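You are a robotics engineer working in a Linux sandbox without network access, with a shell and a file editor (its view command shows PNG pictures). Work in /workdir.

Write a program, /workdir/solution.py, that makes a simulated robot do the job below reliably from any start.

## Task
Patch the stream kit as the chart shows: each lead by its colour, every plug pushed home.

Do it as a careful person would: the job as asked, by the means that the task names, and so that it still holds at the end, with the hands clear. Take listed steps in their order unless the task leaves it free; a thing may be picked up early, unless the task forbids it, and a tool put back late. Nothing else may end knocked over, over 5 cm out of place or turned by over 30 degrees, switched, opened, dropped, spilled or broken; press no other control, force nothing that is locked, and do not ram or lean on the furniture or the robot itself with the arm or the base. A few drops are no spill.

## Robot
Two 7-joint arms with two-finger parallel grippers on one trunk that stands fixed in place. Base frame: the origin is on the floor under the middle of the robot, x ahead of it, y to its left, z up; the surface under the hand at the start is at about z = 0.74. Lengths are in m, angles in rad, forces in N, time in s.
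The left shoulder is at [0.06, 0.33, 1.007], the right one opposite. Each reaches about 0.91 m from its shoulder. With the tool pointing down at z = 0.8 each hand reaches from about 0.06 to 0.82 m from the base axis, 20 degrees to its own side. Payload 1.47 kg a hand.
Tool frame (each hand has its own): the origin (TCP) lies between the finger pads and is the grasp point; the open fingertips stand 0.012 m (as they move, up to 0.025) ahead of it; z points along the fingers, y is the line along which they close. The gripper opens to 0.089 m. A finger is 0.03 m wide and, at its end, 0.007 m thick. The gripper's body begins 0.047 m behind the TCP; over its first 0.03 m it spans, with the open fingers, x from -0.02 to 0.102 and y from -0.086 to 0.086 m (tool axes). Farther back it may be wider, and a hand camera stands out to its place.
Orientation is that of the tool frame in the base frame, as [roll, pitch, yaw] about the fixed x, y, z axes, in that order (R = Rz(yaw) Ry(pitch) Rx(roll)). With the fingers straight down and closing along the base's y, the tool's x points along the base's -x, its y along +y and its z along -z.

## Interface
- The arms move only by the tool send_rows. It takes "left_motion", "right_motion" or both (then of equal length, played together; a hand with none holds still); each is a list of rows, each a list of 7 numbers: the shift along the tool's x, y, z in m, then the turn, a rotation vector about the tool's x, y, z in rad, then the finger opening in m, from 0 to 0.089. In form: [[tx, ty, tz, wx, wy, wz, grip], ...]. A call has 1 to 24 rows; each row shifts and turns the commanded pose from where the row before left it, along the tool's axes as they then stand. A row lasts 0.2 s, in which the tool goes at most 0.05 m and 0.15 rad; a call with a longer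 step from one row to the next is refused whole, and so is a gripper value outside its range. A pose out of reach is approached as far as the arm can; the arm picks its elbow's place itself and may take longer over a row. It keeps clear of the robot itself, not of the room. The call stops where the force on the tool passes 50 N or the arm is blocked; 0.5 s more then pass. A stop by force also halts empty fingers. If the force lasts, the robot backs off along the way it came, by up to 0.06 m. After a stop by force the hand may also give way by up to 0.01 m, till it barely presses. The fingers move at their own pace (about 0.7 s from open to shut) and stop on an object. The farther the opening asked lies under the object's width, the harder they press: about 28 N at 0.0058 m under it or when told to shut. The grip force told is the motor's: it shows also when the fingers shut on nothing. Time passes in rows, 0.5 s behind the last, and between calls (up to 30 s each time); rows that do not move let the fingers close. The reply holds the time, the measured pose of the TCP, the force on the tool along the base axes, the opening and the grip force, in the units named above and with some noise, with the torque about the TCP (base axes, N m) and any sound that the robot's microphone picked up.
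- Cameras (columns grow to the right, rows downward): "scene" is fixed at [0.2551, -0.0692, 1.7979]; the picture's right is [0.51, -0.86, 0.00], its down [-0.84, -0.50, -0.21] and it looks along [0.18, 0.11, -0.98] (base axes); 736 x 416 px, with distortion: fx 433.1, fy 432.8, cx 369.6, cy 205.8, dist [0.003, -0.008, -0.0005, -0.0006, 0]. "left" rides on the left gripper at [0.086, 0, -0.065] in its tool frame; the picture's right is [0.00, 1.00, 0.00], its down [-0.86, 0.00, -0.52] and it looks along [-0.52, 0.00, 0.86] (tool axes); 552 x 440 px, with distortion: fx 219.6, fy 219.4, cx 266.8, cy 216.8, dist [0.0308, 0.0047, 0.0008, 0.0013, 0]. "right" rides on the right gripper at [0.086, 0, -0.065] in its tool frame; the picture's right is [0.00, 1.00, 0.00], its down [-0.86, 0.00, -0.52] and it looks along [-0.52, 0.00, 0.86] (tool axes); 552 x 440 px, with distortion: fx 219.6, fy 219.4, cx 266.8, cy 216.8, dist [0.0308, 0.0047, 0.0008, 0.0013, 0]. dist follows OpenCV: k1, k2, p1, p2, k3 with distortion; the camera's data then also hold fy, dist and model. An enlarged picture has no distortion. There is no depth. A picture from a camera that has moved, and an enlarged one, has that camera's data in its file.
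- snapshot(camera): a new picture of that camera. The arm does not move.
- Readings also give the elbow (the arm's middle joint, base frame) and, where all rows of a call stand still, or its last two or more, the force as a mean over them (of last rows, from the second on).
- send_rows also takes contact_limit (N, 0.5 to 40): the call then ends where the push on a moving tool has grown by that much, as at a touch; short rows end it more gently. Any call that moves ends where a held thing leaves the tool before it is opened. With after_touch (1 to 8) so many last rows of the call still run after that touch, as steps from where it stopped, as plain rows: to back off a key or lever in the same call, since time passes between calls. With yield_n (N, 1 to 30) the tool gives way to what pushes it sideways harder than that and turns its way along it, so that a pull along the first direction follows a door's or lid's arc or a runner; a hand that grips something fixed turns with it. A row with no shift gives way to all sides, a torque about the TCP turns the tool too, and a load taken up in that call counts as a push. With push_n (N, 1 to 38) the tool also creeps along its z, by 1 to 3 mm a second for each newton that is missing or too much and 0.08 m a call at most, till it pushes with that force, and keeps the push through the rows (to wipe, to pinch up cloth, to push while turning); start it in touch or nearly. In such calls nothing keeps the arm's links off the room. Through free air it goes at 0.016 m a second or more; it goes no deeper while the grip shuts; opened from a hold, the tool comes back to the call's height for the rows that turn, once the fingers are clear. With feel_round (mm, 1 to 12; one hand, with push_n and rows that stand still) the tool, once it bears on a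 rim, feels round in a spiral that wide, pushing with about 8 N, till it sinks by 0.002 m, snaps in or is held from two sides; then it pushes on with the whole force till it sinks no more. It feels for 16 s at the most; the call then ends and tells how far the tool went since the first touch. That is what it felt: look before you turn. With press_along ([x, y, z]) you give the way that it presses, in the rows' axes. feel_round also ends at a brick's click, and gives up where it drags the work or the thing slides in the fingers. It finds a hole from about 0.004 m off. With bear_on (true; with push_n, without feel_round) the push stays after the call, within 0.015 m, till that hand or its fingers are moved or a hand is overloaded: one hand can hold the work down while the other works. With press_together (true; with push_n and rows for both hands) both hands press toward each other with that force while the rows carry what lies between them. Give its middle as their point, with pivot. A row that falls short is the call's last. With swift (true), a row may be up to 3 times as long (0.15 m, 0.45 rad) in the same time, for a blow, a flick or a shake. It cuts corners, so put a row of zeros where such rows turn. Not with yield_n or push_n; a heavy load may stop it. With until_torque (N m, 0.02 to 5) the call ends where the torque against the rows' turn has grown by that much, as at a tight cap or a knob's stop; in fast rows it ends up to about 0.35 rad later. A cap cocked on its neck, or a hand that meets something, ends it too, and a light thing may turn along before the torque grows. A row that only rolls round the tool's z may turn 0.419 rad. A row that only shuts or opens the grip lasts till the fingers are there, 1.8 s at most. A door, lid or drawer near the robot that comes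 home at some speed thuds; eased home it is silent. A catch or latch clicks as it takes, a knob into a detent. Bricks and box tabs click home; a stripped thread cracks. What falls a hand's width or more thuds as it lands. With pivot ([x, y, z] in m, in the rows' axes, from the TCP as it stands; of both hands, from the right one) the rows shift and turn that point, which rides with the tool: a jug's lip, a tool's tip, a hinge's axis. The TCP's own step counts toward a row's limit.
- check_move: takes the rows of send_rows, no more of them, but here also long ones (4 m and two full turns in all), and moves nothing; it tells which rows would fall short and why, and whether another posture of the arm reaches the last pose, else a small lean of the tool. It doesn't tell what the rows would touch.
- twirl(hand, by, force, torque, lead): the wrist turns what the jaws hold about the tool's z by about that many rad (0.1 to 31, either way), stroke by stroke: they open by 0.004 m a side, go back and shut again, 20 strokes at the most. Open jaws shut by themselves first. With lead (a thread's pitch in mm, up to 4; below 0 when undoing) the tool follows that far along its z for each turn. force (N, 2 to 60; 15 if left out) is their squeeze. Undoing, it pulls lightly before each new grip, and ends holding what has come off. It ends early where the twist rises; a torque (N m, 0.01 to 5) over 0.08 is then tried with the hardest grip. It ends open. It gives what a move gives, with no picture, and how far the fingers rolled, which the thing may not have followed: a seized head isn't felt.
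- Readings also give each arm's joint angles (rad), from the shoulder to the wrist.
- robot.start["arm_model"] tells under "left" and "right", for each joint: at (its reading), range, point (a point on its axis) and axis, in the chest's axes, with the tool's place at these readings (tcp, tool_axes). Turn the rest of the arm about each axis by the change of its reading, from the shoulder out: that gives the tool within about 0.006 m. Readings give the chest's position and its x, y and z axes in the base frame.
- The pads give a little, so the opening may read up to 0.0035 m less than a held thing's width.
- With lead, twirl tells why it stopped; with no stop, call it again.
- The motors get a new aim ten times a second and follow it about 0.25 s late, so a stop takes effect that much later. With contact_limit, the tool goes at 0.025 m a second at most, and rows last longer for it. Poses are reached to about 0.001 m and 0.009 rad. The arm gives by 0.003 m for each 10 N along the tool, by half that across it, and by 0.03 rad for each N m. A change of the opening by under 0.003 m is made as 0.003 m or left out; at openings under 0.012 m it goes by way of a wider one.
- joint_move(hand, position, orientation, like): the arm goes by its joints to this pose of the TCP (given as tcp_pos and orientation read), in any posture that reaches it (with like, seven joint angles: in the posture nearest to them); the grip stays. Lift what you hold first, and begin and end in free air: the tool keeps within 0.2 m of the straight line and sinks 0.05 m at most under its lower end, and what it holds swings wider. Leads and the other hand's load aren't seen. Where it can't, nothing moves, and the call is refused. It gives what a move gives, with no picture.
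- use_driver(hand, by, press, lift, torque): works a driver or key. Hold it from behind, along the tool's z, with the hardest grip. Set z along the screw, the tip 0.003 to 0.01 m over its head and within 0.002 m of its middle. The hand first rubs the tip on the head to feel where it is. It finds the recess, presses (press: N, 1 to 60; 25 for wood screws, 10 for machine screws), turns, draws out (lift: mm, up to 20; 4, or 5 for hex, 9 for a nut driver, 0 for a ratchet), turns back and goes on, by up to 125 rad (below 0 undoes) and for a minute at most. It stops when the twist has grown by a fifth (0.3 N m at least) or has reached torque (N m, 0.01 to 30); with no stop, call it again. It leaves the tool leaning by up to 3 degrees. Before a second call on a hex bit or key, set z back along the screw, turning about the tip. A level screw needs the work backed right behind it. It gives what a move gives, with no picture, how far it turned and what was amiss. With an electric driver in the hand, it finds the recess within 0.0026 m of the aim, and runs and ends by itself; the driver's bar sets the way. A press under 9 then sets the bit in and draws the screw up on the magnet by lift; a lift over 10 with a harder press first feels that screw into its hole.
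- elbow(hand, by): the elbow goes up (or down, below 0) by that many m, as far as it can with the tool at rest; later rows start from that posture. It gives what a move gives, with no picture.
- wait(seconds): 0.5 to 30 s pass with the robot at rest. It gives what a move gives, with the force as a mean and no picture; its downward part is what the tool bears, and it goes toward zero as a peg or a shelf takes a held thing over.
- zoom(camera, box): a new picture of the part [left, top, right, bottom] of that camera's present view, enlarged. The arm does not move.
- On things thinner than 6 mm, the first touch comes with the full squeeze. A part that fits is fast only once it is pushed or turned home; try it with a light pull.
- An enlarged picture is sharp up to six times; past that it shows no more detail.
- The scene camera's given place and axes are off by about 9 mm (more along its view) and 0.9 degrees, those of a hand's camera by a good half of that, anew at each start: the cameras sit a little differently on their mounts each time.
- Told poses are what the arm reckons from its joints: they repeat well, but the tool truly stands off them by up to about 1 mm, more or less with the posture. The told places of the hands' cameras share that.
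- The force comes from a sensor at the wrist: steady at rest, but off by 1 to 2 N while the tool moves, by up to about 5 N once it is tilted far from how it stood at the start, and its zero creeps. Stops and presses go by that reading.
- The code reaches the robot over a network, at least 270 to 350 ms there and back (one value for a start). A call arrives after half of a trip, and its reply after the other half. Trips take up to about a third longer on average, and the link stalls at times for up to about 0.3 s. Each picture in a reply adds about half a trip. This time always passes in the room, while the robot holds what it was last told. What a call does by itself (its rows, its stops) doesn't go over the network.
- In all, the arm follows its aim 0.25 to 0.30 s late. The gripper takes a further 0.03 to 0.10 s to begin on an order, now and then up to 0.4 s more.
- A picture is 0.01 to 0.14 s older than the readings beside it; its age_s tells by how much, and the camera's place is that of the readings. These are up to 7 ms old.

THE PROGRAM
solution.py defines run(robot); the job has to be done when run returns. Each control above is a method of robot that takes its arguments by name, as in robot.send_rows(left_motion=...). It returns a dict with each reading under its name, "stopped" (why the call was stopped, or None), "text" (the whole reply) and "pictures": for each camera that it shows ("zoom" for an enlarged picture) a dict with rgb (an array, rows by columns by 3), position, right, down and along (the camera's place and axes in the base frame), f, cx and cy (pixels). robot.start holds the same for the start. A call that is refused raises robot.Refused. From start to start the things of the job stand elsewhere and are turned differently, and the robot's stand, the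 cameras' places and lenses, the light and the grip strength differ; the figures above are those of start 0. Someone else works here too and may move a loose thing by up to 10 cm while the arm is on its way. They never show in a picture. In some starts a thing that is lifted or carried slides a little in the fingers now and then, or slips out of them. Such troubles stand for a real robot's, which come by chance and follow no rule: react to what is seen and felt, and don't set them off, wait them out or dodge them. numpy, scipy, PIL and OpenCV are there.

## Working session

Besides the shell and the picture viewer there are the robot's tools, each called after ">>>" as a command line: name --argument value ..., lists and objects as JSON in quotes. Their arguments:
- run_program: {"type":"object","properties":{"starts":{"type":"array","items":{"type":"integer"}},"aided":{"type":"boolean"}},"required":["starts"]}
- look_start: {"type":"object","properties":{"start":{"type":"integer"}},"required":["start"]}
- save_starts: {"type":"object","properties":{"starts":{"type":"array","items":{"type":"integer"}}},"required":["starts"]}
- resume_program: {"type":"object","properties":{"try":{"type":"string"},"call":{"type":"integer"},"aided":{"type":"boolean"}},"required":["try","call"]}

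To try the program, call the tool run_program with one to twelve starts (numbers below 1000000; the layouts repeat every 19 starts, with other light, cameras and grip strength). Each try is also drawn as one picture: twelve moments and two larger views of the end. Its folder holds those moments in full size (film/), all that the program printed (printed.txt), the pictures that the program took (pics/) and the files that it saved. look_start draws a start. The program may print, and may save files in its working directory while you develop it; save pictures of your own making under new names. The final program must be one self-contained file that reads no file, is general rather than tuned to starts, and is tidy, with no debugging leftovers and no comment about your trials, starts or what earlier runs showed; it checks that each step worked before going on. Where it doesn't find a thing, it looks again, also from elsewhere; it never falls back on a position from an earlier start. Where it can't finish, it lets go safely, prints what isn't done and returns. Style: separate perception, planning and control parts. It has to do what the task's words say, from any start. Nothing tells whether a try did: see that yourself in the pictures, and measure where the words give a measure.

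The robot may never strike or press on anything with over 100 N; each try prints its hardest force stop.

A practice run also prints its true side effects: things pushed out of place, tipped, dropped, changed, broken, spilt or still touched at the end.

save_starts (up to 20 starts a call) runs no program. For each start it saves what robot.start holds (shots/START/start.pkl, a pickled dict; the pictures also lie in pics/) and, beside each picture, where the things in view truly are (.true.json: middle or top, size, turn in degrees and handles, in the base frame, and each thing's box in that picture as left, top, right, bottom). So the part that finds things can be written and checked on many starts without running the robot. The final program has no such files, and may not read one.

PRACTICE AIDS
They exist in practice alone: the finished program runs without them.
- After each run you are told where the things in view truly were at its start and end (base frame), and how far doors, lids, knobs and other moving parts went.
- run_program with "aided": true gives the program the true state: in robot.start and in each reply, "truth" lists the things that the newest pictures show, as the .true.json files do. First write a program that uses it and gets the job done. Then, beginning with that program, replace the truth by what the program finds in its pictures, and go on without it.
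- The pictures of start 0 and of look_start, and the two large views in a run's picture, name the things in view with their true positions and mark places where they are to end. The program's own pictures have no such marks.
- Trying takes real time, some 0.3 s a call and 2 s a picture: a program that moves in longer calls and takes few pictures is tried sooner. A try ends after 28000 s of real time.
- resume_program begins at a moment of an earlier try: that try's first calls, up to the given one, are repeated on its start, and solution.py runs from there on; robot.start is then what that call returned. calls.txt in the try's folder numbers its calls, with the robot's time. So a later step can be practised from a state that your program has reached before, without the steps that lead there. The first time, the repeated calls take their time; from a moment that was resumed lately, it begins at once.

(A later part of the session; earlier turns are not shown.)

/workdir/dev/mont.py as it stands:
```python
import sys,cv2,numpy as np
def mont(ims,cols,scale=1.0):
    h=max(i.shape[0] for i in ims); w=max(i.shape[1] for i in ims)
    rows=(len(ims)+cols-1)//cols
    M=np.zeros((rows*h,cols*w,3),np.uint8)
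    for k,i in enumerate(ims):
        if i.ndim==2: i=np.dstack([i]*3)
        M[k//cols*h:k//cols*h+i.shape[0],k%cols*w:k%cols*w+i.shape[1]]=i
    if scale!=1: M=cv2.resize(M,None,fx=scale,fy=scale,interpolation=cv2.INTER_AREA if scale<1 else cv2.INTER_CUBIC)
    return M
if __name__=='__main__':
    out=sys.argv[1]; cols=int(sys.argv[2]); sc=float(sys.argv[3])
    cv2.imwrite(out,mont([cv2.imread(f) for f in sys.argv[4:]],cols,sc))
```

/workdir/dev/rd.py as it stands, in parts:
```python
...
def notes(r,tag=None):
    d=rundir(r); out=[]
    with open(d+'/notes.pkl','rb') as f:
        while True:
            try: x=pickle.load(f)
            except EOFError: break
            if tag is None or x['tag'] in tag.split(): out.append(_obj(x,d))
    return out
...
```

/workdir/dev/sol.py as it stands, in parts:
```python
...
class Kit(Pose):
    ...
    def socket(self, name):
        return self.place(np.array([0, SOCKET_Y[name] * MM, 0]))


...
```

>>> run_program --starts '[0,4,12,13,14,15,16,17,18,2,10,11]' --aided true

```text
start 0: the program ran to its end; ended at 1152 s after 539 calls; force stops 0; side effects: none; picture: runs/024_start0/film.png
truly, at the start (base frame, m): red lead middle [0.439, 0.171, 0.745]; red plug middle [0.478, 0.304, 0.747], turned -26.0 degrees; red plug middle [0.519, 0.283, 0.747], turned -24.0 degrees; blue lead middle [0.459, 0.162, 0.744]; blue plug middle [0.369, 0.271, 0.748], turned -57.0 degrees; blue plug middle [0.41, 0.288, 0.748], turned -62.0 degrees; yellow lead middle [0.381, -0.182, 0.744]; yellow plug middle [0.362, -0.045, 0.747], turned 180.0 degrees; yellow plug middle [0.407, -0.048, 0.747], turned 177.0 degrees; green lead middle [0.412, -0.257, 0.744]; green plug middle [0.461, -0.13, 0.748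], turned 162.0 degrees; green plug middle [0.503, -0.152, 0.747], turned 3.0 degrees; purple lead middle [0.371, -0.319, 0.745]; purple plug middle [0.336, -0.197, 0.747], turned -6.0 degrees; purple plug middle [0.359, -0.191, 0.752], turned -100.0 degrees
truly, at the end (base frame, m): red lead middle [0.529, 0.201, 0.826]; red plug middle [0.562, 0.365, 0.79], turned 14.0 degrees; red plug middle [0.562, 0.08, 0.79], turned -92.0 degrees; blue lead middle [0.53, 0.129, 0.811]; blue plug middle [0.562, 0.235, 0.79], turned 25.0 degrees; blue plug middle [0.562, 0.04, 0.79], turned -78.0 degrees; yellow lead middle [0.612, -0.145, 0.833]; yellow plug middle [0.562, -0.04, 0.79], turned -93.0 degrees; yellow plug middle [0.562, -0.178, 0.79], turned 144.0 degrees; green lead middle [0.522, -0.234, 0.816]; green plug middle [0.562, -0.08, 0.79], turned -60.0 degrees; green plug middle [0.562, -0.325, 0.79], turned -68.0 degrees; purple lead middle [0.542, -0.332, 0.831]; purple plug middle [0.562, -0.222, 0.799], turned 90.0 degrees; purple plug middle [0.562, -0.435, 0.799], turned -91.0 degrees
All ten plugs are home.

start 4: the program ran to its end; ended at 1962 s after 893 calls; force stops 0; side effects: none; picture: runs/024_start4/film.png
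truly, at the start (base frame, m): red lead middle [0.4, 0.091, 0.743]; red plug middle [0.347, 0.208, 0.747], turned 49.0 degrees; red plug middle [0.387, 0.231, 0.747], turned 39.0 degrees; blue lead middle [0.259, 0.31, 0.743]; blue plug middle [0.298, 0.443, 0.747], turned -1.0 degrees; blue plug middle [0.339, 0.422, 0.747], turned -16.0 degrees; yellow lead middle [0.295, -0.056, 0.743]; yellow plug middle [0.257, 0.077, 0.747], turned 25.0 degrees; yellow plug middle [0.303, 0.082, 0.747], turned 168.0 degrees; green lead middle [0.395, -0.193, 0.743]; green plug middle [0.359, -0.06, 0.747], turned 61.0 degrees; green plug middle [0.405, -0.056, 0.747], turned 152.0 degrees; purple lead middle [0.22, -0.356, 0.743]; purple plug middle [0.236, -0.227, 0.747], turned -35.0 degrees; purple plug middle [0.28, -0.241, 0.747], turned -31.0 degrees; patch chart middle [0.71, 0.096, 0.873], turned -104.0 degrees
truly, at the end (base frame, m): red lead middle [0.458, 0.2, 0.819]; red plug middle [0.462, 0.08, 0.79], turned 82.0 degrees; red plug middle [0.462, 0.365, 0.79], turned 85.0 degrees; blue lead middle [0.464, 0.167, 0.832]; blue plug middle [0.462, 0.235, 0.79], turned 115.0 degrees; blue plug middle [0.462, 0.04, 0.791], turned -95.0 degrees; yellow lead middle [0.411, -0.145, 0.811]; yellow plug middle [0.462, -0.178, 0.79], turned -90.0 degrees; green lead middle [0.434, -0.233, 0.807]; green plug middle [0.462, -0.08, 0.79], turned -41.0 degrees; green plug middle [0.462, -0.325, 0.791], turned -60.0 degrees; purple lead middle [0.438, -0.333, 0.823]; purple plug middle [0.462, -0.435, 0.799], turned -91.0 degrees
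CROWD CAM OUT: the plug no longer lies where it was seen
CROWD CAM OUT: the plug lies askew in the fingers
All ten plugs are home.

start 12: the program ran to its end; ended at 1272 s after 577 calls; force stops 0; side effects: none; picture: runs/024_start12/film.png
truly, at the start (base frame, m): red lead middle [0.433, 0.135, 0.743]; red plug middle [0.378, 0.26, 0.747], turned 27.0 degrees; red plug middle [0.422, 0.274, 0.747], turned 30.0 degrees; blue lead middle [0.261, 0.274, 0.741]; blue plug middle [0.309, 0.403, 0.747], turned -30.0 degrees; blue plug middle [0.349, 0.38, 0.747], turned -30.0 degrees; yellow lead middle [0.35, -0.08, 0.743]; yellow plug middle [0.317, 0.054, 0.747], turned 149.0 degrees; yellow plug middle [0.363, 0.057, 0.747], turned 152.0 degrees; green lead middle [0.399, -0.221, 0.743]; green plug middle [0.393, -0.083, 0.747], turned 160.0 degrees; green plug middle [0.438, -0.089, 0.747], turned 115.0 degrees; purple lead middle [0.282, -0.4, 0.743]; purple plug middle [0.3, -0.272, 0.747], turned -102.0 degrees; purple plug middle [0.344, -0.286, 0.747], turned -108.0 degrees; patch chart middle [0.758, -0.105, 0.873], turned -85.0 degrees
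truly, at the end (base frame, m): red lead middle [0.483, 0.2, 0.829]; red plug middle [0.512, 0.365, 0.79], turned 69.0 degrees; red plug middle [0.512, 0.08, 0.79], turned -75.0 degrees; blue lead middle [0.467, 0.131, 0.817]; blue plug middle [0.512, 0.235, 0.79], turned -40.0 degrees; blue plug middle [0.512, 0.04, 0.79], turned -76.0 degrees; yellow lead middle [0.474, -0.145, 0.805]; yellow plug middle [0.512, -0.04, 0.791], turned 13.0 degrees; yellow plug middle [0.512, -0.178, 0.791], turned -93.0 degrees; green lead middle [0.47, -0.236, 0.822]; green plug middle [0.512, -0.08, 0.79], turned -41.0 degrees; green plug middle [0.512, -0.325, 0.79], turned -74.0 degrees; purple lead middle [0.489, -0.329, 0.827]; purple plug middle [0.512, -0.222, 0.799], turned 90.0 degrees; purple plug middle [0.512, -0.435, 0.799], turned -91.0 degrees
All ten plugs are home.

start 13: the program ran to its end; ended at 1706 s after 771 calls; force stops 0; side effects: none; picture: runs/024_start13/film.png
truly, at the start (base frame, m): red lead middle [0.553, 0.044, 0.743]; red plug middle [0.511, 0.169, 0.747], turned 35.0 degrees; red plug middle [0.554, 0.184, 0.747], turned 33.0 degrees; blue lead middle [0.502, 0.288, 0.743]; blue plug middle [0.414, 0.394, 0.747], turned 53.0 degrees; blue plug middle [0.453, 0.417, 0.747], turned 40.0 degrees; yellow lead middle [0.476, -0.113, 0.744]; yellow plug middle [0.407, 0.007, 0.747], turned -160.0 degrees; yellow plug middle [0.45, 0.022, 0.747], turned -160.0 degrees; green lead middle [0.515, -0.235, 0.745]; green plug middle [0.524, -0.143, 0.747], turned -159.0 degrees; green plug middle [0.536, -0.117, 0.747], turned -157.0 degrees; purple lead middle [0.442, -0.409, 0.743]; purple plug middle [0.402, -0.286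, 0.747], turned -71.0 degrees; purple plug middle [0.447, -0.28, 0.747], turned -91.0 degrees
truly, at the end (base frame, m): red lead middle [0.569, 0.206, 0.827]; red plug middle [0.612, 0.365, 0.79], turned -78.0 degrees; red plug middle [0.612, 0.08, 0.791], turned -91.0 degrees; blue lead middle [0.553, 0.117, 0.824]; blue plug middle [0.612, 0.235, 0.79], turned -67.0 degrees; blue plug middle [0.612, 0.04, 0.79], turned -86.0 degrees; yellow lead middle [0.628, -0.176, 0.874]; yellow plug middle [0.612, -0.04, 0.79], turned -74.0 degrees; yellow plug middle [0.612, -0.178, 0.791], turned -48.0 degrees; green lead middle [0.618, -0.23, 0.841]; green plug middle [0.612, -0.325, 0.79], turned 42.0 degrees; green plug middle [0.612, -0.08, 0.79], turned 100.0 degrees; purple lead middle [0.586, -0.347, 0.83]; purple plug middle [0.612, -0.222, 0.799], turned 89.0 degrees; purple plug middle [0.612, -0.435, 0.799], turned -92.0 degrees
MODEM NET: the plug was held up on its way
SWITCHER PGM: the plug was held up on its way
SWITCHER PGM: the plug lies askew in the fingers
All ten plugs are home.

start 14: the program ran to its end; ended at 1061 s after 503 calls; force stops 0; side effects: none; picture: runs/024_start14/film.png
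truly, at the start (base frame, m): red lead middle [0.442, 0.174, 0.743]; red plug middle [0.462, 0.313, 0.747], turned 118.0 degrees; red plug middle [0.502, 0.289, 0.747], turned -19.0 degrees; blue lead middle [0.43, 0.37, 0.743]; blue plug middle [0.389, 0.481, 0.747], turned 65.0 degrees; blue plug middle [0.426, 0.508, 0.747], turned 41.0 degrees; yellow lead middle [0.359, -0.006, 0.743]; yellow plug middle [0.36, 0.132, 0.747], turned 142.0 degrees; yellow plug middle [0.405, 0.124, 0.747], turned 76.0 degrees; green lead middle [0.46, -0.149, 0.743]; green plug middle [0.463, -0.009, 0.747], turned -10.0 degrees; green plug middle [0.507, -0.024, 0.747], turned 142.0 degrees; purple lead middle [0.415, -0.291, 0.743]; purple plug middle [0.367, -0.17, 0.747], turned -69.0 degrees; purple plug middle [0.412, -0.161, 0.747], turned -72.0 degrees
truly, at the end (base frame, m): red lead middle [0.595, 0.318, 0.881]; red plug middle [0.562, 0.465, 0.79], turned -63.0 degrees; red plug middle [0.562, 0.18, 0.79], turned -89.0 degrees; blue lead middle [0.494, 0.238, 0.836]; blue plug middle [0.562, 0.335, 0.79], turned -71.0 degrees; blue plug middle [0.562, 0.14, 0.79], turned -77.0 degrees; yellow lead middle [0.593, -0.022, 0.839]; yellow plug middle [0.562, 0.06, 0.79], turned -5.0 degrees; yellow plug middle [0.562, -0.078, 0.79], turned -80.0 degrees; green lead middle [0.522, -0.139, 0.826]; green plug middle [0.562, 0.02, 0.79], turned -61.0 degrees; green plug middle [0.562, -0.225, 0.79], turned -61.0 degrees; purple lead middle [0.54, -0.23, 0.828]; purple plug middle [0.562, -0.122, 0.799], turned 90.0 degrees; purple plug middle [0.562, -0.335, 0.799], turned -91.0 degrees
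All ten plugs are home.

start 15: the program ran to its end; ended at 2393 s after 1275 calls; force stops 0; side effects: none; picture: runs/024_start15/film.png
truly, at the start (base frame, m): red lead middle [0.383, 0.076, 0.743]; red plug middle [0.375, 0.214, 0.747], turned 68.0 degrees; red plug middle [0.421, 0.209, 0.747], turned 17.0 degrees; blue lead middle [0.394, 0.269, 0.743]; blue plug middle [0.421, 0.405, 0.747], turned 4.0 degrees; blue plug middle [0.464, 0.388, 0.747], turned -10.0 degrees; yellow lead middle [0.274, -0.102, 0.743]; yellow plug middle [0.294, 0.035, 0.747], turned -17.0 degrees; yellow plug middle [0.337, 0.02, 0.747], turned -17.0 degrees; green lead middle [0.362, -0.207, 0.743]; green plug middle [0.394, -0.073, 0.747], turned 31.0 degrees; green plug middle [0.437, -0.091, 0.747], turned 97.0 degrees; purple lead middle [0.275, -0.359, 0.743]; purple plug middle [0.299, -0.231, 0.747], turned -98.0 degrees; purple plug middle [0.342, -0.248, 0.748], turned -111.0 degrees; patch chart middle [0.746, -0.095, 0.873], turned -75.0 degrees
truly, at the end (base frame, m): red lead middle [0.491, 0.276, 0.834]; red plug middle [0.512, 0.415, 0.79], turned 86.0 degrees; red plug middle [0.512, 0.13, 0.79], turned 22.0 degrees; blue lead middle [0.493, 0.173, 0.802]; blue plug middle [0.512, 0.285, 0.79], turned 80.0 degrees; blue plug middle [0.512, 0.09, 0.79], turned -85.0 degrees; yellow lead middle [0.464, -0.097, 0.812]; yellow plug middle [0.512, 0.01, 0.79], turned -33.0 degrees; yellow plug middle [0.512, -0.128, 0.79], turned -78.0 degrees; green lead middle [0.478, -0.181, 0.814]; green plug middle [0.512, -0.03, 0.79], turned 11.0 degrees; green plug middle [0.512, -0.275, 0.79], turned -69.0 degrees; purple lead middle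 [0.492, -0.278, 0.827]; purple plug middle [0.512, -0.172, 0.799], turned 90.0 degrees; purple plug middle [0.512, -0.385, 0.799], turned -91.0 degrees
SWITCHER IN 2: the plug did not go into the socket
SWITCHER IN 2: the plug did not go into the socket
SWITCHER IN 2: the plug did not go into the socket
SWITCHER IN 2: the plug did not go into the socket
SWITCHER IN 2: the plug did not go into the socket
STAGE CAM OUT: the plug lies askew in the fingers
STAGE CAM OUT: the plug lies askew in the fingers
All ten plugs are home.

start 16: the program ran to its end; ended at 1234 s after 580 calls; force stops 0; side effects: none; picture: runs/024_start16/film.png
truly, at the start (base frame, m): red lead middle [0.454, 0.219, 0.743]; red plug middle [0.412, 0.344, 0.747], turned 36.0 degrees; red plug middle [0.456, 0.359, 0.747], turned 31.0 degrees; blue lead middle [0.32, 0.369, 0.743]; blue plug middle [0.296, 0.505, 0.747], turned 26.0 degrees; blue plug middle [0.342, 0.505, 0.747], turned 10.0 degrees; yellow lead middle [0.325, 0.004, 0.743]; yellow plug middle [0.294, 0.087, 0.747], turned 133.0 degrees; yellow plug middle [0.339, 0.098, 0.747], turned 165.0 degrees; green lead middle [0.367, -0.096, 0.743]; green plug middle [0.415, 0.033, 0.747], turned 146.0 degrees; green plug middle [0.455, 0.01, 0.747], turned 133.0 degrees; purple lead middle [0.312, -0.204, 0.744]; purple plug middle [0.285, -0.077, 0.747], turned -38.0 degrees; purple plug middle [0.331, -0.076, 0.748], turned -89.0 degrees
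truly, at the end (base frame, m): red lead middle [0.51, 0.358, 0.869]; red plug middle [0.512, 0.515, 0.79], turned -57.0 degrees; red plug middle [0.512, 0.23, 0.791], turned -77.0 degrees; blue lead middle [0.502, 0.313, 0.847]; blue plug middle [0.512, 0.385, 0.79], turned -40.0 degrees; blue plug middle [0.512, 0.19, 0.79], turned -86.0 degrees; yellow lead middle [0.487, 0.018, 0.862]; yellow plug middle [0.512, 0.11, 0.79], turned -71.0 degrees; yellow plug middle [0.512, -0.028, 0.79], turned -76.0 degrees; green lead middle [0.479, -0.075, 0.81]; green plug middle [0.512, 0.07, 0.792], turned -37.0 degrees; green plug middle [0.512, -0.175, 0.791], turned -65.0 degrees; purple lead middle [0.451, -0.2, 0.831]; purple plug middle [0.512, -0.072, 0.799], turned -90.0 degrees; purple plug middle [0.512, -0.285, 0.799], turned -91.0 degrees
All ten plugs are home.

start 17: the program ran to its end; ended at 1013 s after 490 calls; force stops 0; side effects: none; picture: runs/024_start17/film.png
truly, at the start (base frame, m): red lead middle [0.37, 0.048, 0.743]; red plug middle [0.377, 0.186, 0.747], turned 96.0 degrees; red plug middle [0.422, 0.176, 0.747], turned 29.0 degrees; blue lead middle [0.378, 0.261, 0.743]; blue plug middle [0.398, 0.391, 0.747], turned 8.0 degrees; blue plug middle [0.444, 0.385, 0.747], turned -1.0 degrees; yellow lead middle [0.257, -0.175, 0.739]; yellow plug middle [0.288, -0.04, 0.747], turned -24.0 degrees; yellow plug middle [0.33, -0.059, 0.747], turned -24.0 degrees; green lead middle [0.4, -0.264, 0.743]; green plug middle [0.419, -0.126, 0.747], turned -16.0 degrees; green plug middle [0.462, -0.144, 0.747], turned 141.0 degrees; purple lead middle [0.344, -0.468, 0.743]; purple plug middle [0.304, -0.344, 0.747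], turned -72.0 degrees; purple plug middle [0.349, -0.338, 0.747], turned -78.0 degrees; patch chart middle [0.771, 0.005, 0.873], turned -93.0 degrees
truly, at the end (base frame, m): red lead middle [0.472, 0.153, 0.834]; red plug middle [0.512, 0.315, 0.79], turned 0.0 degrees; red plug middle [0.512, 0.03, 0.79], turned -83.0 degrees; blue lead middle [0.455, 0.092, 0.822]; blue plug middle [0.512, 0.185, 0.79], turned -111.0 degrees; blue plug middle [0.512, -0.01, 0.79], turned -89.0 degrees; yellow lead middle [0.462, -0.18, 0.797]; yellow plug middle [0.512, -0.09, 0.79], turned -61.0 degrees; yellow plug middle [0.512, -0.228, 0.79], turned -58.0 degrees; green lead middle [0.49, -0.279, 0.802]; green plug middle [0.512, -0.13, 0.79], turned -39.0 degrees; green plug middle [0.512, -0.375, 0.79], turned -62.0 degrees; purple lead middle [0.479, -0.392, 0.815]; purple plug middle [0.512, -0.272, 0.799], turned 90.0 degrees; purple plug middle [0.512, -0.485, 0.799], turned -92.0 degrees
All ten plugs are home.

start 18: the program ran to its end; ended at 1338 s after 622 calls; force stops 0; side effects: none; picture: runs/024_start18/film.png
truly, at the start (base frame, m): red lead middle [0.413, 0.101, 0.743]; red plug middle [0.415, 0.221, 0.747], turned 36.0 degrees; red plug middle [0.461, 0.227, 0.747], turned 152.0 degrees; blue lead middle [0.349, 0.419, 0.743]; blue plug middle [0.409, 0.543, 0.747], turned -10.0 degrees; blue plug middle [0.447, 0.516, 0.747], turned -26.0 degrees; yellow lead middle [0.357, -0.086, 0.743]; yellow plug middle [0.293, 0.036, 0.747], turned 84.0 degrees; yellow plug middle [0.337, 0.05, 0.747], turned 176.0 degrees; green lead middle [0.381, -0.125, 0.746]; green plug middle [0.417, 0.007, 0.747], turned 116.0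 degrees; green plug middle [0.458, -0.013, 0.747], turned -21.0 degrees; purple lead middle [0.385, -0.29, 0.743]; purple plug middle [0.307, -0.187, 0.747], turned -53.0 degrees; purple plug middle [0.348, -0.166, 0.747], turned 123.0 degrees; patch chart middle [0.766, 0.104, 0.873], turned -89.0 degrees
truly, at the end (base frame, m): red lead middle [0.496, 0.309, 0.863]; red plug middle [0.512, 0.465, 0.79], turned -62.0 degrees; red plug middle [0.512, 0.18, 0.79], turned -80.0 degrees; blue lead middle [0.494, 0.264, 0.844]; blue plug middle [0.512, 0.335, 0.792], turned -49.0 degrees; blue plug middle [0.512, 0.14, 0.79], turned -86.0 degrees; yellow lead middle [0.47, -0.049, 0.808]; yellow plug middle [0.512, 0.06, 0.79], turned -35.0 degrees; yellow plug middle [0.512, -0.078, 0.79], turned -85.0 degrees; green lead middle [0.483, -0.117, 0.85]; green plug middle [0.512, -0.225, 0.791], turned -58.0 degrees; green plug middle [0.512, 0.02, 0.79], turned -94.0 degrees; purple lead middle [0.501, -0.223, 0.848]; purple plug middle [0.512, -0.122, 0.799], turned 89.0 degrees; purple plug middle [0.512, -0.334, 0.8], turned -91.0 degrees
ENCODER IN: the arm cannot bring the plug to its socket like this
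All ten plugs are home.

start 2: the program ran to its end; ended at 1446 s after 646 calls; force stops 0; side effects: none; picture: runs/024_start2/film.png
truly, at the start (base frame, m): red lead middle [0.299, 0.09, 0.744]; red plug middle [0.281, 0.227, 0.748], turned -71.0 degrees; red plug middle [0.328, 0.225, 0.747], turned 69.0 degrees; blue lead middle [0.282, 0.224, 0.757]; blue plug middle [0.241, 0.343, 0.747], turned 23.0 degrees; blue plug middle [0.284, 0.359, 0.747], turned -163.0 degrees; yellow lead middle [0.254, -0.1, 0.743]; yellow plug middle [0.244, 0.039, 0.747], turned 11.0 degrees; yellow plug middle [0.29, 0.031, 0.748], turned -21.0 degrees; green lead middle [0.381, -0.272, 0.743]; green plug middle [0.367, -0.134, 0.747], turned 16.0 degrees; green plug middle [0.413, -0.137, 0.747], turned 50.0 degrees; purple lead middle [0.246, -0.348, 0.743]; purple plug middle [0.235, -0.219, 0.747], turned -81.0 degrees; purple plug middle [0.281, -0.223, 0.747], turned -106.0 degrees; patch chart middle [0.663, -0.008, 0.873], turned -93.0 degrees
truly, at the end (base frame, m): red lead middle [0.43, 0.2, 0.824]; red plug middle [0.462, 0.365, 0.79], turned 29.0 degrees; red plug middle [0.462, 0.08, 0.79], turned -93.0 degrees; blue lead middle [0.421, 0.137, 0.809]; blue plug middle [0.462, 0.235, 0.79], turned -51.0 degrees; blue plug middle [0.462, 0.04, 0.79], turned -88.0 degrees; yellow lead middle [0.412, -0.146, 0.819]; yellow plug middle [0.462, -0.04, 0.79], turned -35.0 degrees; yellow plug middle [0.462, -0.178, 0.79], turned -90.0 degrees; green lead middle [0.427, -0.233, 0.811]; green plug middle [0.462, -0.08, 0.791], turned -55.0 degrees; green plug middle [0.462, -0.325, 0.79], turned -63.0 degrees; purple lead middle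 [0.443, -0.331, 0.826]; purple plug middle [0.462, -0.222, 0.799], turned 90.0 degrees; purple plug middle [0.462, -0.435, 0.799], turned -91.0 degrees
SWITCHER VIEW: the plug lies askew in the fingers
All ten plugs are home.

start 10: the program ran to its end; ended at 1078 s after 495 calls; force stops 0; side effects: none; picture: runs/024_start10/film.png
truly, at the start (base frame, m): red lead middle [0.387, 0.02, 0.743]; red plug middle [0.34, 0.15, 0.747], turned 23.0 degrees; red plug middle [0.385, 0.158, 0.747], turned 32.0 degrees; blue lead middle [0.289, 0.132, 0.743]; blue plug middle [0.307, 0.269, 0.747], turned 6.0 degrees; blue plug middle [0.351, 0.256, 0.747], turned -7.0 degrees; yellow lead middle [0.249, -0.177, 0.743]; yellow plug middle [0.237, -0.039, 0.747], turned 72.0 degrees; yellow plug middle [0.283, -0.043, 0.747], turned 142.0 degrees; green lead middle [0.398, -0.257, 0.743]; green plug middle [0.34, -0.137, 0.747], turned 32.0 degrees; green plug middle [0.382, -0.118, 0.747], turned -171.0 degrees; purple lead middle [0.226, -0.439, 0.743]; purple plug middle [0.234, -0.31, 0.747], turned -9.0 degrees; purple plug middle [0.278, -0.32, 0.747], turned -98.0 degrees; patch chart middle [0.681, 0.03, 0.873], turned -93.0 degrees
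truly, at the end (base frame, m): red lead middle [0.449, 0.163, 0.865]; red plug middle [0.462, 0.315, 0.79], turned -20.0 degrees; red plug middle [0.462, 0.03, 0.79], turned -76.0 degrees; blue lead middle [0.438, 0.098, 0.856]; blue plug middle [0.462, 0.185, 0.79], turned -63.0 degrees; blue plug middle [0.462, -0.01, 0.79], turned -83.0 degrees; yellow lead middle [0.413, -0.195, 0.811]; yellow plug middle [0.462, -0.09, 0.79], turned -32.0 degrees; yellow plug middle [0.462, -0.228, 0.79], turned -88.0 degrees; green lead middle [0.432, -0.277, 0.811]; green plug middle [0.462, -0.13, 0.79], turned 42.0 degrees; green plug middle [0.462, -0.375, 0.79], turned -82.0 degrees; purple lead middle [0.446, -0.379, 0.829]; purple plug middle [0.462, -0.272, 0.799], turned 89.0 degrees; purple plug middle [0.462, -0.485, 0.799], turned -91.0 degrees; windshield middle [0.35, 0.87, 0.77], turned -90.0 degrees
All ten plugs are home.

start 11: the program ran to its end; ended at 1317 s after 625 calls; force stops 0; side effects: none; picture: runs/024_start11/film.png
truly, at the start (base frame, m): red lead middle [0.438, 0.193, 0.743]; red plug middle [0.447, 0.331, 0.747], turned 12.0 degrees; red plug middle [0.492, 0.32, 0.747], turned 38.0 degrees; blue lead middle [0.324, 0.354, 0.742]; blue plug middle [0.381, 0.479, 0.747], turned -34.0 degrees; blue plug middle [0.419, 0.453, 0.747], turned -34.0 degrees; yellow lead middle [0.393, 0.024, 0.743]; yellow plug middle [0.338, 0.15, 0.747], turned 167.0 degrees; yellow plug middle [0.382, 0.161, 0.747], turned 156.0 degrees; green lead middle [0.441, -0.111, 0.743]; green plug middle [0.471, 0.024, 0.747], turned 154.0 degrees; green plug middle [0.514, 0.006, 0.747], turned 47.0 degrees; purple lead middle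 [0.469, -0.276, 0.743]; purple plug middle [0.471, -0.146, 0.747], turned -89.0 degrees; purple plug middle [0.516, -0.155, 0.747], turned -110.0 degrees; patch chart middle [0.808, -0.006, 0.873], turned -93.0 degrees
truly, at the end (base frame, m): red lead middle [0.532, 0.297, 0.861]; red plug middle [0.562, 0.465, 0.79], turned -52.0 degrees; red plug middle [0.562, 0.18, 0.79], turned -83.0 degrees; blue lead middle [0.551, 0.26, 0.845]; blue plug middle [0.562, 0.335, 0.79], turned -51.0 degrees; blue plug middle [0.562, 0.14, 0.79], turned -76.0 degrees; yellow lead middle [0.523, -0.045, 0.806]; yellow plug middle [0.562, 0.06, 0.79], turned 14.0 degrees; yellow plug middle [0.562, -0.078, 0.79], turned -85.0 degrees; green lead middle [0.507, -0.124, 0.849]; green plug middle [0.562, -0.225, 0.79], turned -61.0 degrees; green plug middle [0.562, 0.02, 0.79], turned 86.0 degrees; purple lead middle [0.532, -0.229, 0.85]; purple plug middle [0.562, -0.122, 0.8], turned 90.0 degrees; purple plug middle [0.562, -0.335, 0.799], turned -91.0 degrees
SCREEN IN: the plug lies askew in the fingers
All ten plugs are home.
```

```bash
cd /workdir; ls runs | grep 024; for s in 16 18 4; do echo == $s; grep -E "JUDGE|snap" runs/024_start$s/dbg.txt | sed -E 's/ +\. send_.*(heard: snap).*/ \1/' | awk '{printf "%s | ", $0} END{print ""}' | sed -E 's/ +/ /g' | cut -c1-1500; done
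```

```text
024_start0
024_start10
024_start11
024_start12
024_start13
024_start14
024_start15
024_start16
024_start17
024_start18
024_start2
024_start4
== 16
[ 97 185.2] heard: snap | [102 193.7] JUDGE MODEM NET 0.95 0.4 | [134 270.8] heard: snap | [139 278.9] JUDGE SCREEN IN 0.91 0.8 | [175 359.0] heard: snap | [180 367.0] JUDGE ENCODER NET 0.96 0.3 | [215 449.5] heard: snap | [220 458.1] JUDGE ENCODER IN 0.85 -0.6 | [277 586.0] heard: snap | [282 594.1] JUDGE SWITCHER VIEW 0.87 0.6 | [346 732.9] heard: snap | [351 741.0] JUDGE SWITCHER PGM 0.9 -0.0 | [386 829.6] heard: snap | [391 838.5] JUDGE SWITCHER IN 3 0.89 -1.2 | [452 973.5] heard: snap | [457 981.7] JUDGE SWITCHER IN 2 0.9 1.1 | [491 1056.5] heard: snap | [496 1064.8] JUDGE CROWD CAM OUT 0.91 0.1 | [550 1189.8] heard: snap | [555 1197.9] JUDGE STAGE CAM OUT 0.9 0.3 | [559 1207.6] JUDGE STAGE CAM OUT 0.78 -0.3 | [561 1209.6] JUDGE CROWD CAM OUT 0.85 -0.7 | [563 1212.5] JUDGE SWITCHER IN 2 0.86 0.4 | [565 1214.3] JUDGE SWITCHER IN 3 0.85 -0.9 | [567 1216.3] JUDGE SWITCHER PGM 0.86 -1.4 | [569 1218.0] JUDGE SWITCHER VIEW 0.86 -0.8 | [571 1220.2] JUDGE ENCODER IN 0.83 -1.1 | [573 1222.0] JUDGE ENCODER NET 0.86 -0.4 | [576 1228.1] JUDGE SCREEN IN 0.76 0.5 | [578 1230.0] JUDGE MODEM NET 0.65 -0.2 | 
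== 18
[ 83 152.7] heard: snap | [ 88 160.7] JUDGE MODEM NET 0.94 1.6 | [161 343.1] heard: snap | [166 351.1] JUDGE SCREEN IN 0.92 0.7 | [202 432.2] heard: snap | [207 440.6] JUDGE ENCODER NET 0.95 0.1 | [269 569.5] heard: snap | [274 577.5] JUDGE ENCODER IN 0.9 0.3 | [330 705.1] heard: snap | [335 712.8] JUDGE SWITCHER VIEW 0.9 0.1 | [369 785.6] heard: snap | [374 793.6] JUDGE SWITCHER PGM 0.92 -1.0 | [410 884.4] heard: snap | [415 892.4] JUDGE SWITCHER IN 3 0.84 0.1 | [473 1026.3] heard: snap | [478 1034.7] JUDGE SWITCHER IN 2 0.92 -1.0 | [530 1155.1] heard: snap | [535 1163.1] JUDGE CROWD CAM OUT 0.9 1.1 | [590 1289.5] heard: snap | [595 1297.4] JUDGE STAGE CAM OUT 0.91 -0.6 | [599 1307.0] JUDGE STAGE CAM OUT 0.77 -1.1 | [601 1309.7] JUDGE CROWD CAM OUT 0.58 0.1 | [603 1311.7] JUDGE SWITCHER IN 2 0.85 -1.0 | [605 1313.5] JUDGE SWITCHER IN 3 0.86 -1.3 | [607 1315.6] JUDGE SWITCHER PGM 0.85 -1.0 | [609 1317.5] JUDGE SWITCHER VIEW 0.82 -0.9 | [611 1319.5] JUDGE ENCODER IN 0.78 -0.8 | [614 1326.2] JUDGE ENCODER NET 0.76 13.0 | [616 1328.5] JUDGE ENCODER NET 0.74 -1.3 | [618 1331.1] JUDGE SCREEN IN 0.7 -1.2 | [620 1333.8] JUDGE MODEM NET 0.8 -0.3 | 
== 4
[ 85 165.2] heard: snap | [ 90 173.4] JUDGE MODEM NET 0.94 -0.3 | [147 311.0] heard: snap | [152 319.1] JUDGE SCREEN IN 0.91 0.6 | [190 404.6] heard: snap | [195 413.6] JUDGE ENCODER NET 0.96 -0.1 | [231 500.3] heard: snap | [236 508.5] JUDGE ENCODER IN 0.88 0.0 | [291 640.3] heard: snap | [296 648.9] JUDGE SWITCHER VIEW 0.91 -0.6 | [329 721.9] heard: snap | [334 730.0] JUDGE SWITCHER PGM 0.75 -0.6 | [371 825.7] heard: snap | [376 833.8] JUDGE SWITCHER IN 3 0.84 -0.4 | [450 1027.1] heard: snap | [455 1035.2] JUDGE SWITCHER IN 2 0.91 -0.6 | [663 1496.7] heard: snap | [668 1505.2] JUDGE STAGE CAM OUT 0.81 0.6 | [672 1514.9] JUDGE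 STAGE CAM OUT 0.73 -1.5 | [680 1525.0] JUDGE SWITCHER IN 2 0.81 -1.6 | [682 1527.0] JUDGE SWITCHER IN 3 0.86 -0.3 | [684 1529.2] JUDGE SWITCHER PGM 0.84 -1.8 | [686 1531.1] JUDGE SWITCHER VIEW 0.75 -1.6 | [689 1537.1] JUDGE ENCODER IN 0.79 0.0 | [691 1538.9] JUDGE ENCODER NET 0.87 -0.9 | [693 1540.9] JUDGE SCREEN IN 0.85 -0.8 | [695 1543.0] JUDGE MODEM NET 0.78 -1.3 | [823 1831.6] JUDGE CROWD CAM OUT 0.8 4.9 | [846 1889.6] JUDGE CROWD CAM OUT 0.82 3.8 | [858 1917.6] heard: snap | [863 1925.8] JUDGE CROWD CAM OUT 0.85 -0.9 | [867 1934.1] JUDGE STAGE CAM OUT 0.72 -1.0 | [869 1936.2] JUDGE CROWD CAM OUT 0.85 -2.2 | [871 1939.2] JUDGE SWITCHER IN 2 0.69 -1.7 | [873 1941.1] JUDGE SWITCHER IN 3 0.86 0.5 | [875 1943.3] JUDGE SWITCHER PGM 0.85 -1.7 | [877 1945.1] JUDGE SWITCHER VIEW 0.76 -1.6 | [880 1951.7] JUDGE ENCODER IN 0.76 0.5 | [882 1953.5] JUDGE ENCODE
```

View /workdir/runs/024_start4/film.png

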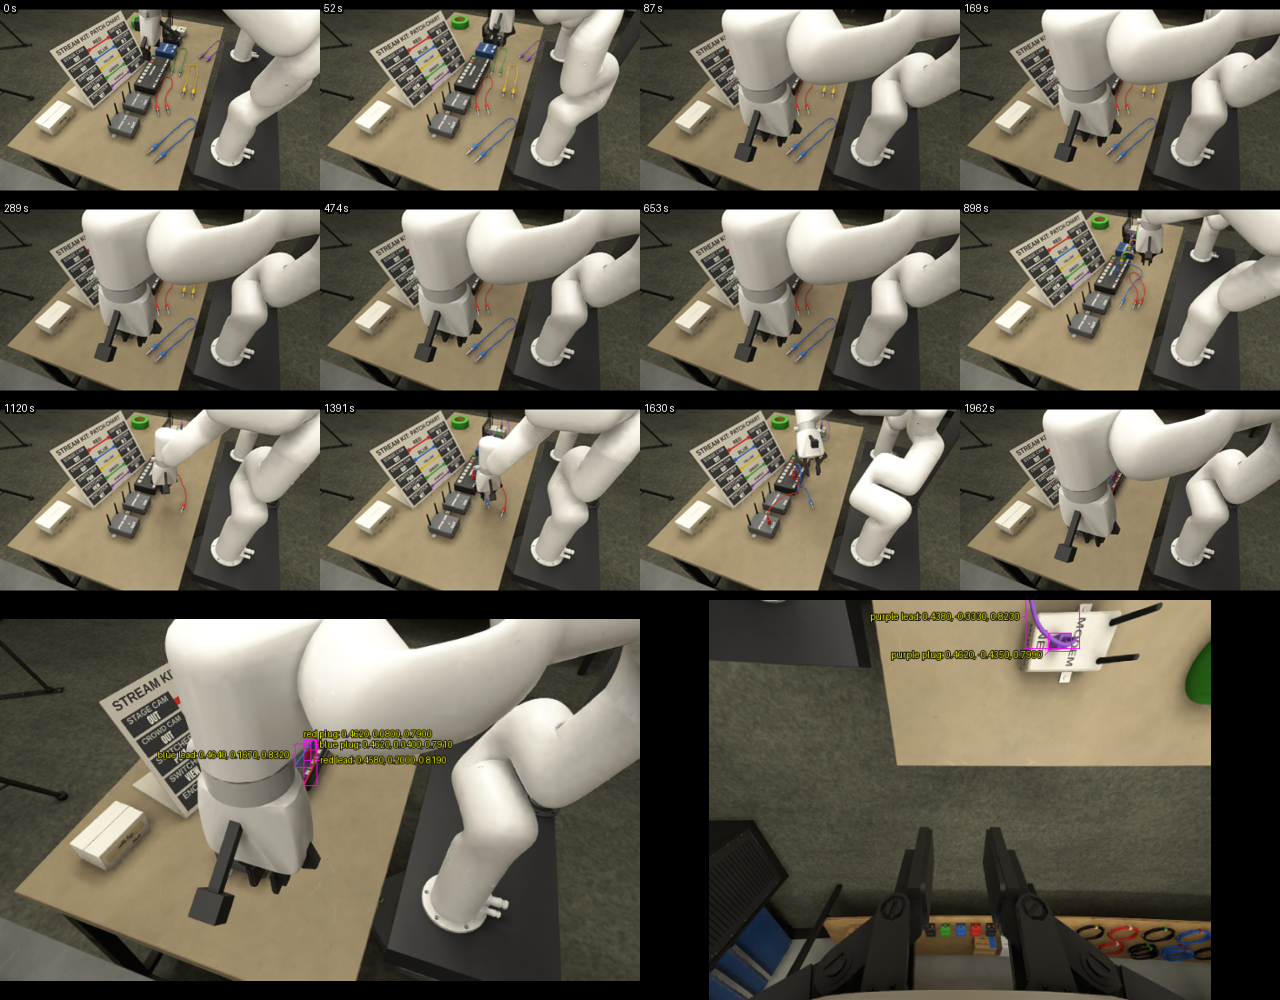

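```bash
cd /workdir && cat > dev/seats.py <<'E'
import sys; sys.path.insert(0,'/workdir/dev')
from rd import *
for r in sys.argv[1:]:
    hist={}
    for x in notes(r,'judge'):
        s=x['kit'].socket(x['name'])
        ts=[t for t in x['truth'] or [] if t['name'].endswith(' plug') and np.linalg.norm(np.array(t['centre'])[:2]-s[:2])<0.006]
        if ts: hist.setdefault(x['name'],[]).append(round((ts[0]['centre'][2]-(0.7985 if x['name'].endswith('NET') else 0.79))*1000,1))
    print(r,' '.join(f"{k.split()[0][:3]}{k.split()[-1][:3]}:{v[0]}/{v[-1]}" for k,v in hist.items()))
E
python3 dev/seats.py 24.0 24.2 24.4 24.10 24.11 24.12 24.13 24.14 24.15 24.16 24.17 24.18; sed 's/^\[ */[/' runs/024_start16/dbg.txt | awk '{n=substr($1,2)+0; if(n>=270 && n<=282) print}' | grep -v '   socket ' | cut -c1-200
```

```text
24.0 MODNET:0.5/0.5 SCRIN:0.0/0.0 ENCNET:0.5/0.5 ENCIN:0.0/0.0 SWIVIE:0.0/0.0 SWIPGM:0.0/0.0 SWI3:0.0/0.0 SWI2:0.0/0.0 CROOUT:0.0/0.0 STAOUT:0.0/0.0
24.2 MODNET:0.5/0.5 SCRIN:0.0/0.0 ENCNET:0.5/0.5 ENCIN:0.0/0.0 SWIVIE:1.0/1.0 SWIPGM:0.0/0.0 SWI3:0.0/0.0 SWI2:0.0/0.0 CROOUT:0.0/0.0 STAOUT:0.0/0.0
24.4 MODNET:0.5/0.5 SCRIN:1.0/1.0 ENCNET:0.5/0.5 ENCIN:0.0/0.0 SWIVIE:0.0/0.0 SWIPGM:0.0/0.0 SWI3:1.0/1.0 SWI2:0.0/0.0 STAOUT:0.0/0.0 CROOUT:5.0/0.0
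24.10 MODNET:0.5/0.5 SCRIN:0.0/0.0 ENCNET:0.5/0.5 ENCIN:0.0/0.0 SWIVIE:0.0/0.0 SWIPGM:0.0/0.0 SWI3:0.0/0.0 SWI2:0.0/0.0 CROOUT:0.0/0.0 STAOUT:0.0/0.0
24.11 MODNET:0.5/0.5 SCRIN:0.0/0.0 ENCNET:1.5/1.5 ENCIN:0.0/0.0 SWIVIE:0.0/0.0 SWIPGM:0.0/0.0 SWI3:0.0/0.0 SWI2:0.0/0.0 CROOUT:0.0/0.0 STAOUT:3.0/0.0
24.12 MODNET:0.5/0.5 SCRIN:0.0/0.0 ENCNET:0.5/0.5 ENCIN:1.0/1.0 SWIVIE:0.0/0.0 SWIPGM:1.0/1.0 SWI3:0.0/0.0 SWI2:0.0/0.0 CROOUT:0.0/0.0 STAOUT:0.0/0.0
24.13 MODNET:0.5/0.5 SCRIN:4.0/0.0 ENCNET:3.5/0.5 ENCIN:1.0/1.0 SWIVIE:0.0/0.0 SWIPGM:0.0/0.0 SWI3:0.0/0.0 SWI2:1.0/1.0 CROOUT:0.0/0.0 STAOUT:0.0/0.0
24.14 MODNET:0.5/0.5 SCRIN:0.0/0.0 ENCNET:0.5/0.5 ENCIN:0.0/0.0 SWIVIE:0.0/0.0 SWIPGM:0.0/0.0 SWI3:0.0/0.0 SWI2:0.0/0.0 CROOUT:0.0/0.0 STAOUT:0.0/0.0
24.15 MODNET:0.5/0.5 SCRIN:0.0/0.0 ENCNET:0.5/0.5 ENCIN:0.0/0.0 SWIVIE:0.0/0.0 SWIPGM:0.0/0.0 SWI3:0.0/0.0 CROOUT:0.0/0.0 STAOUT:0.0/0.0 SWI2:8.0/0.0
24.16 MODNET:0.5/0.5 SCRIN:1.0/1.0 ENCNET:0.5/0.5 ENCIN:0.0/0.0 SWIVIE:2.0/2.0 SWIPGM:0.0/0.0 SWI3:0.0/0.0 SWI2:1.0/1.0 CROOUT:0.0/0.0 STAOUT:0.0/0.0
24.17 MODNET:0.5/0.5 SCRIN:0.0/0.0 ENCNET:0.5/0.5 ENCIN:0.0/0.0 SWIVIE:0.0/0.0 SWIPGM:0.0/0.0 SWI3:0.0/0.0 SWI2:0.0/0.0 CROOUT:0.0/0.0 STAOUT:0.0/0.0
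24.18 MODNET:1.5/1.5 SCRIN:1.0/1.0 ENCNET:0.5/0.5 ENCIN:0.0/0.0 SWIVIE:0.0/0.0 SWIPGM:0.0/0.0 SWI3:0.0/0.0 SWI2:0.0/0.0 CROOUT:2.0/2.0 STAOUT:0.0/0.0
[270  570.4]       fit 0.61 [-0.1 -2.  -0.   0.3  0.6]
[270  570.4]       fit 0.72 [-0.3 -2.  -1.   0.4  3. ]
[270  570.4]    held 0.61 False dtip [ 0.3 -1.7 -0.4] dang 0.6
[271  573.8]          . send_ l [0.5103, 0.0915, 0.8516] F [0.1, -0.1, 0.0] w 0.0147 q [2.09, -0.94, -1.82, 2.34, -0.38, 0.36, 2.06] 
[272  575.7]          . send_ l [0.511, 0.0904, 0.8399] F [-0.3, 0.0, -0.1] w 0.0147 q [2.11, -0.95, -1.85, 2.33, -0.39, 0.35, 2.05] 
[272  575.7]    tip [ 0.2 -0.7 -7. ] [-0.3  0.  -0.3]
[272  575.7]    entered 0 0.0
[273  577.7]          . send_ l [0.5116, 0.0907, 0.8348] F [-4.1, 2.6, 12.6] w 0.0147 q [2.12, -0.97, -1.87, 2.33, -0.39, 0.34, 2.03] 
[273  577.7]    push 13 0 [-4.1  2.6 12.4] 21.9 False
[274  579.8]          . send_ l [0.5107, 0.0918, 0.8288] F [-2.7, 2.5, 11.3] w 0.0147 q [2.13, -0.98, -1.88, 2.34, -0.4, 0.32, 2.02] 
[274  579.8]    push 13 0 [-2.7  2.5 11.1] 15.9 False
[275  581.9]          . send_ l [0.5108, 0.0921, 0.8276] F [-1.8, 1.4, 12.2] w 0.0147 q [2.13, -0.98, -1.89, 2.34, -0.4, 0.31, 2.02] 
[275  581.9]    push 13 0 [-1.8  1.4 12. ] 14.7 False
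[276  584.0]          . send_ l [0.5101, 0.0922, 0.8226] F [0.1, -0.1, 14.0] w 0.0147 q [2.13, -0.98, -1.9, 2.34, -0.4, 0.3, 2.01] 
[276  584.0]    push 18 0 [ 0.1 -0.1 13.8] 9.7 False
[277  586.0]          . send_ l [0.5105, 0.0923, 0.8177] F [-0.9, 0.3, 14.2] w 0.0147 q [2.14, -0.99, -1.92, 2.34, -0.4, 0.29, 2.0] ['heard: snap']
[277  586.0]    push 18 0 [-0.9  0.3 14. ] 4.8 True
[278  588.1]          . send_ l [0.5099, 0.0925, 0.8179] F [2.7, -3.1, 2.0] w 0.0147 q [2.14, -0.98, -1.92, 2.34, -0.4, 0.29, 2.01] 
[279  590.2]          . send_ l [0.5101, 0.0922, 0.818] F [2.5, -0.1, 0.1] w 0.0147 q [2.15, -0.97, -1.92, 2.34, -0.4, 0.3, 2.02] 
[280  591.6]          . send_ l [0.5095, 0.092, 0.8179] F [-0.1, -0.2, 0.0] w 0.0195 q [2.14, -0.98, -1.91, 2.33, -0.39, 0.31, 2.01] 
[281  594.1]          . send_ l [0.5063, 0.1203, 0.8397] F [0.2, -0.2, 0.2] w 0.0195 q [2.01, -0.96, -1.82, 2.37, -0.37, 0.39, 1.98] 
[282  594.1]       standing green 0.87 [1.8123 1.1586 0.6016]
[282  594.1]    JUDGE SWITCHER VIEW 0.87 0.6
```

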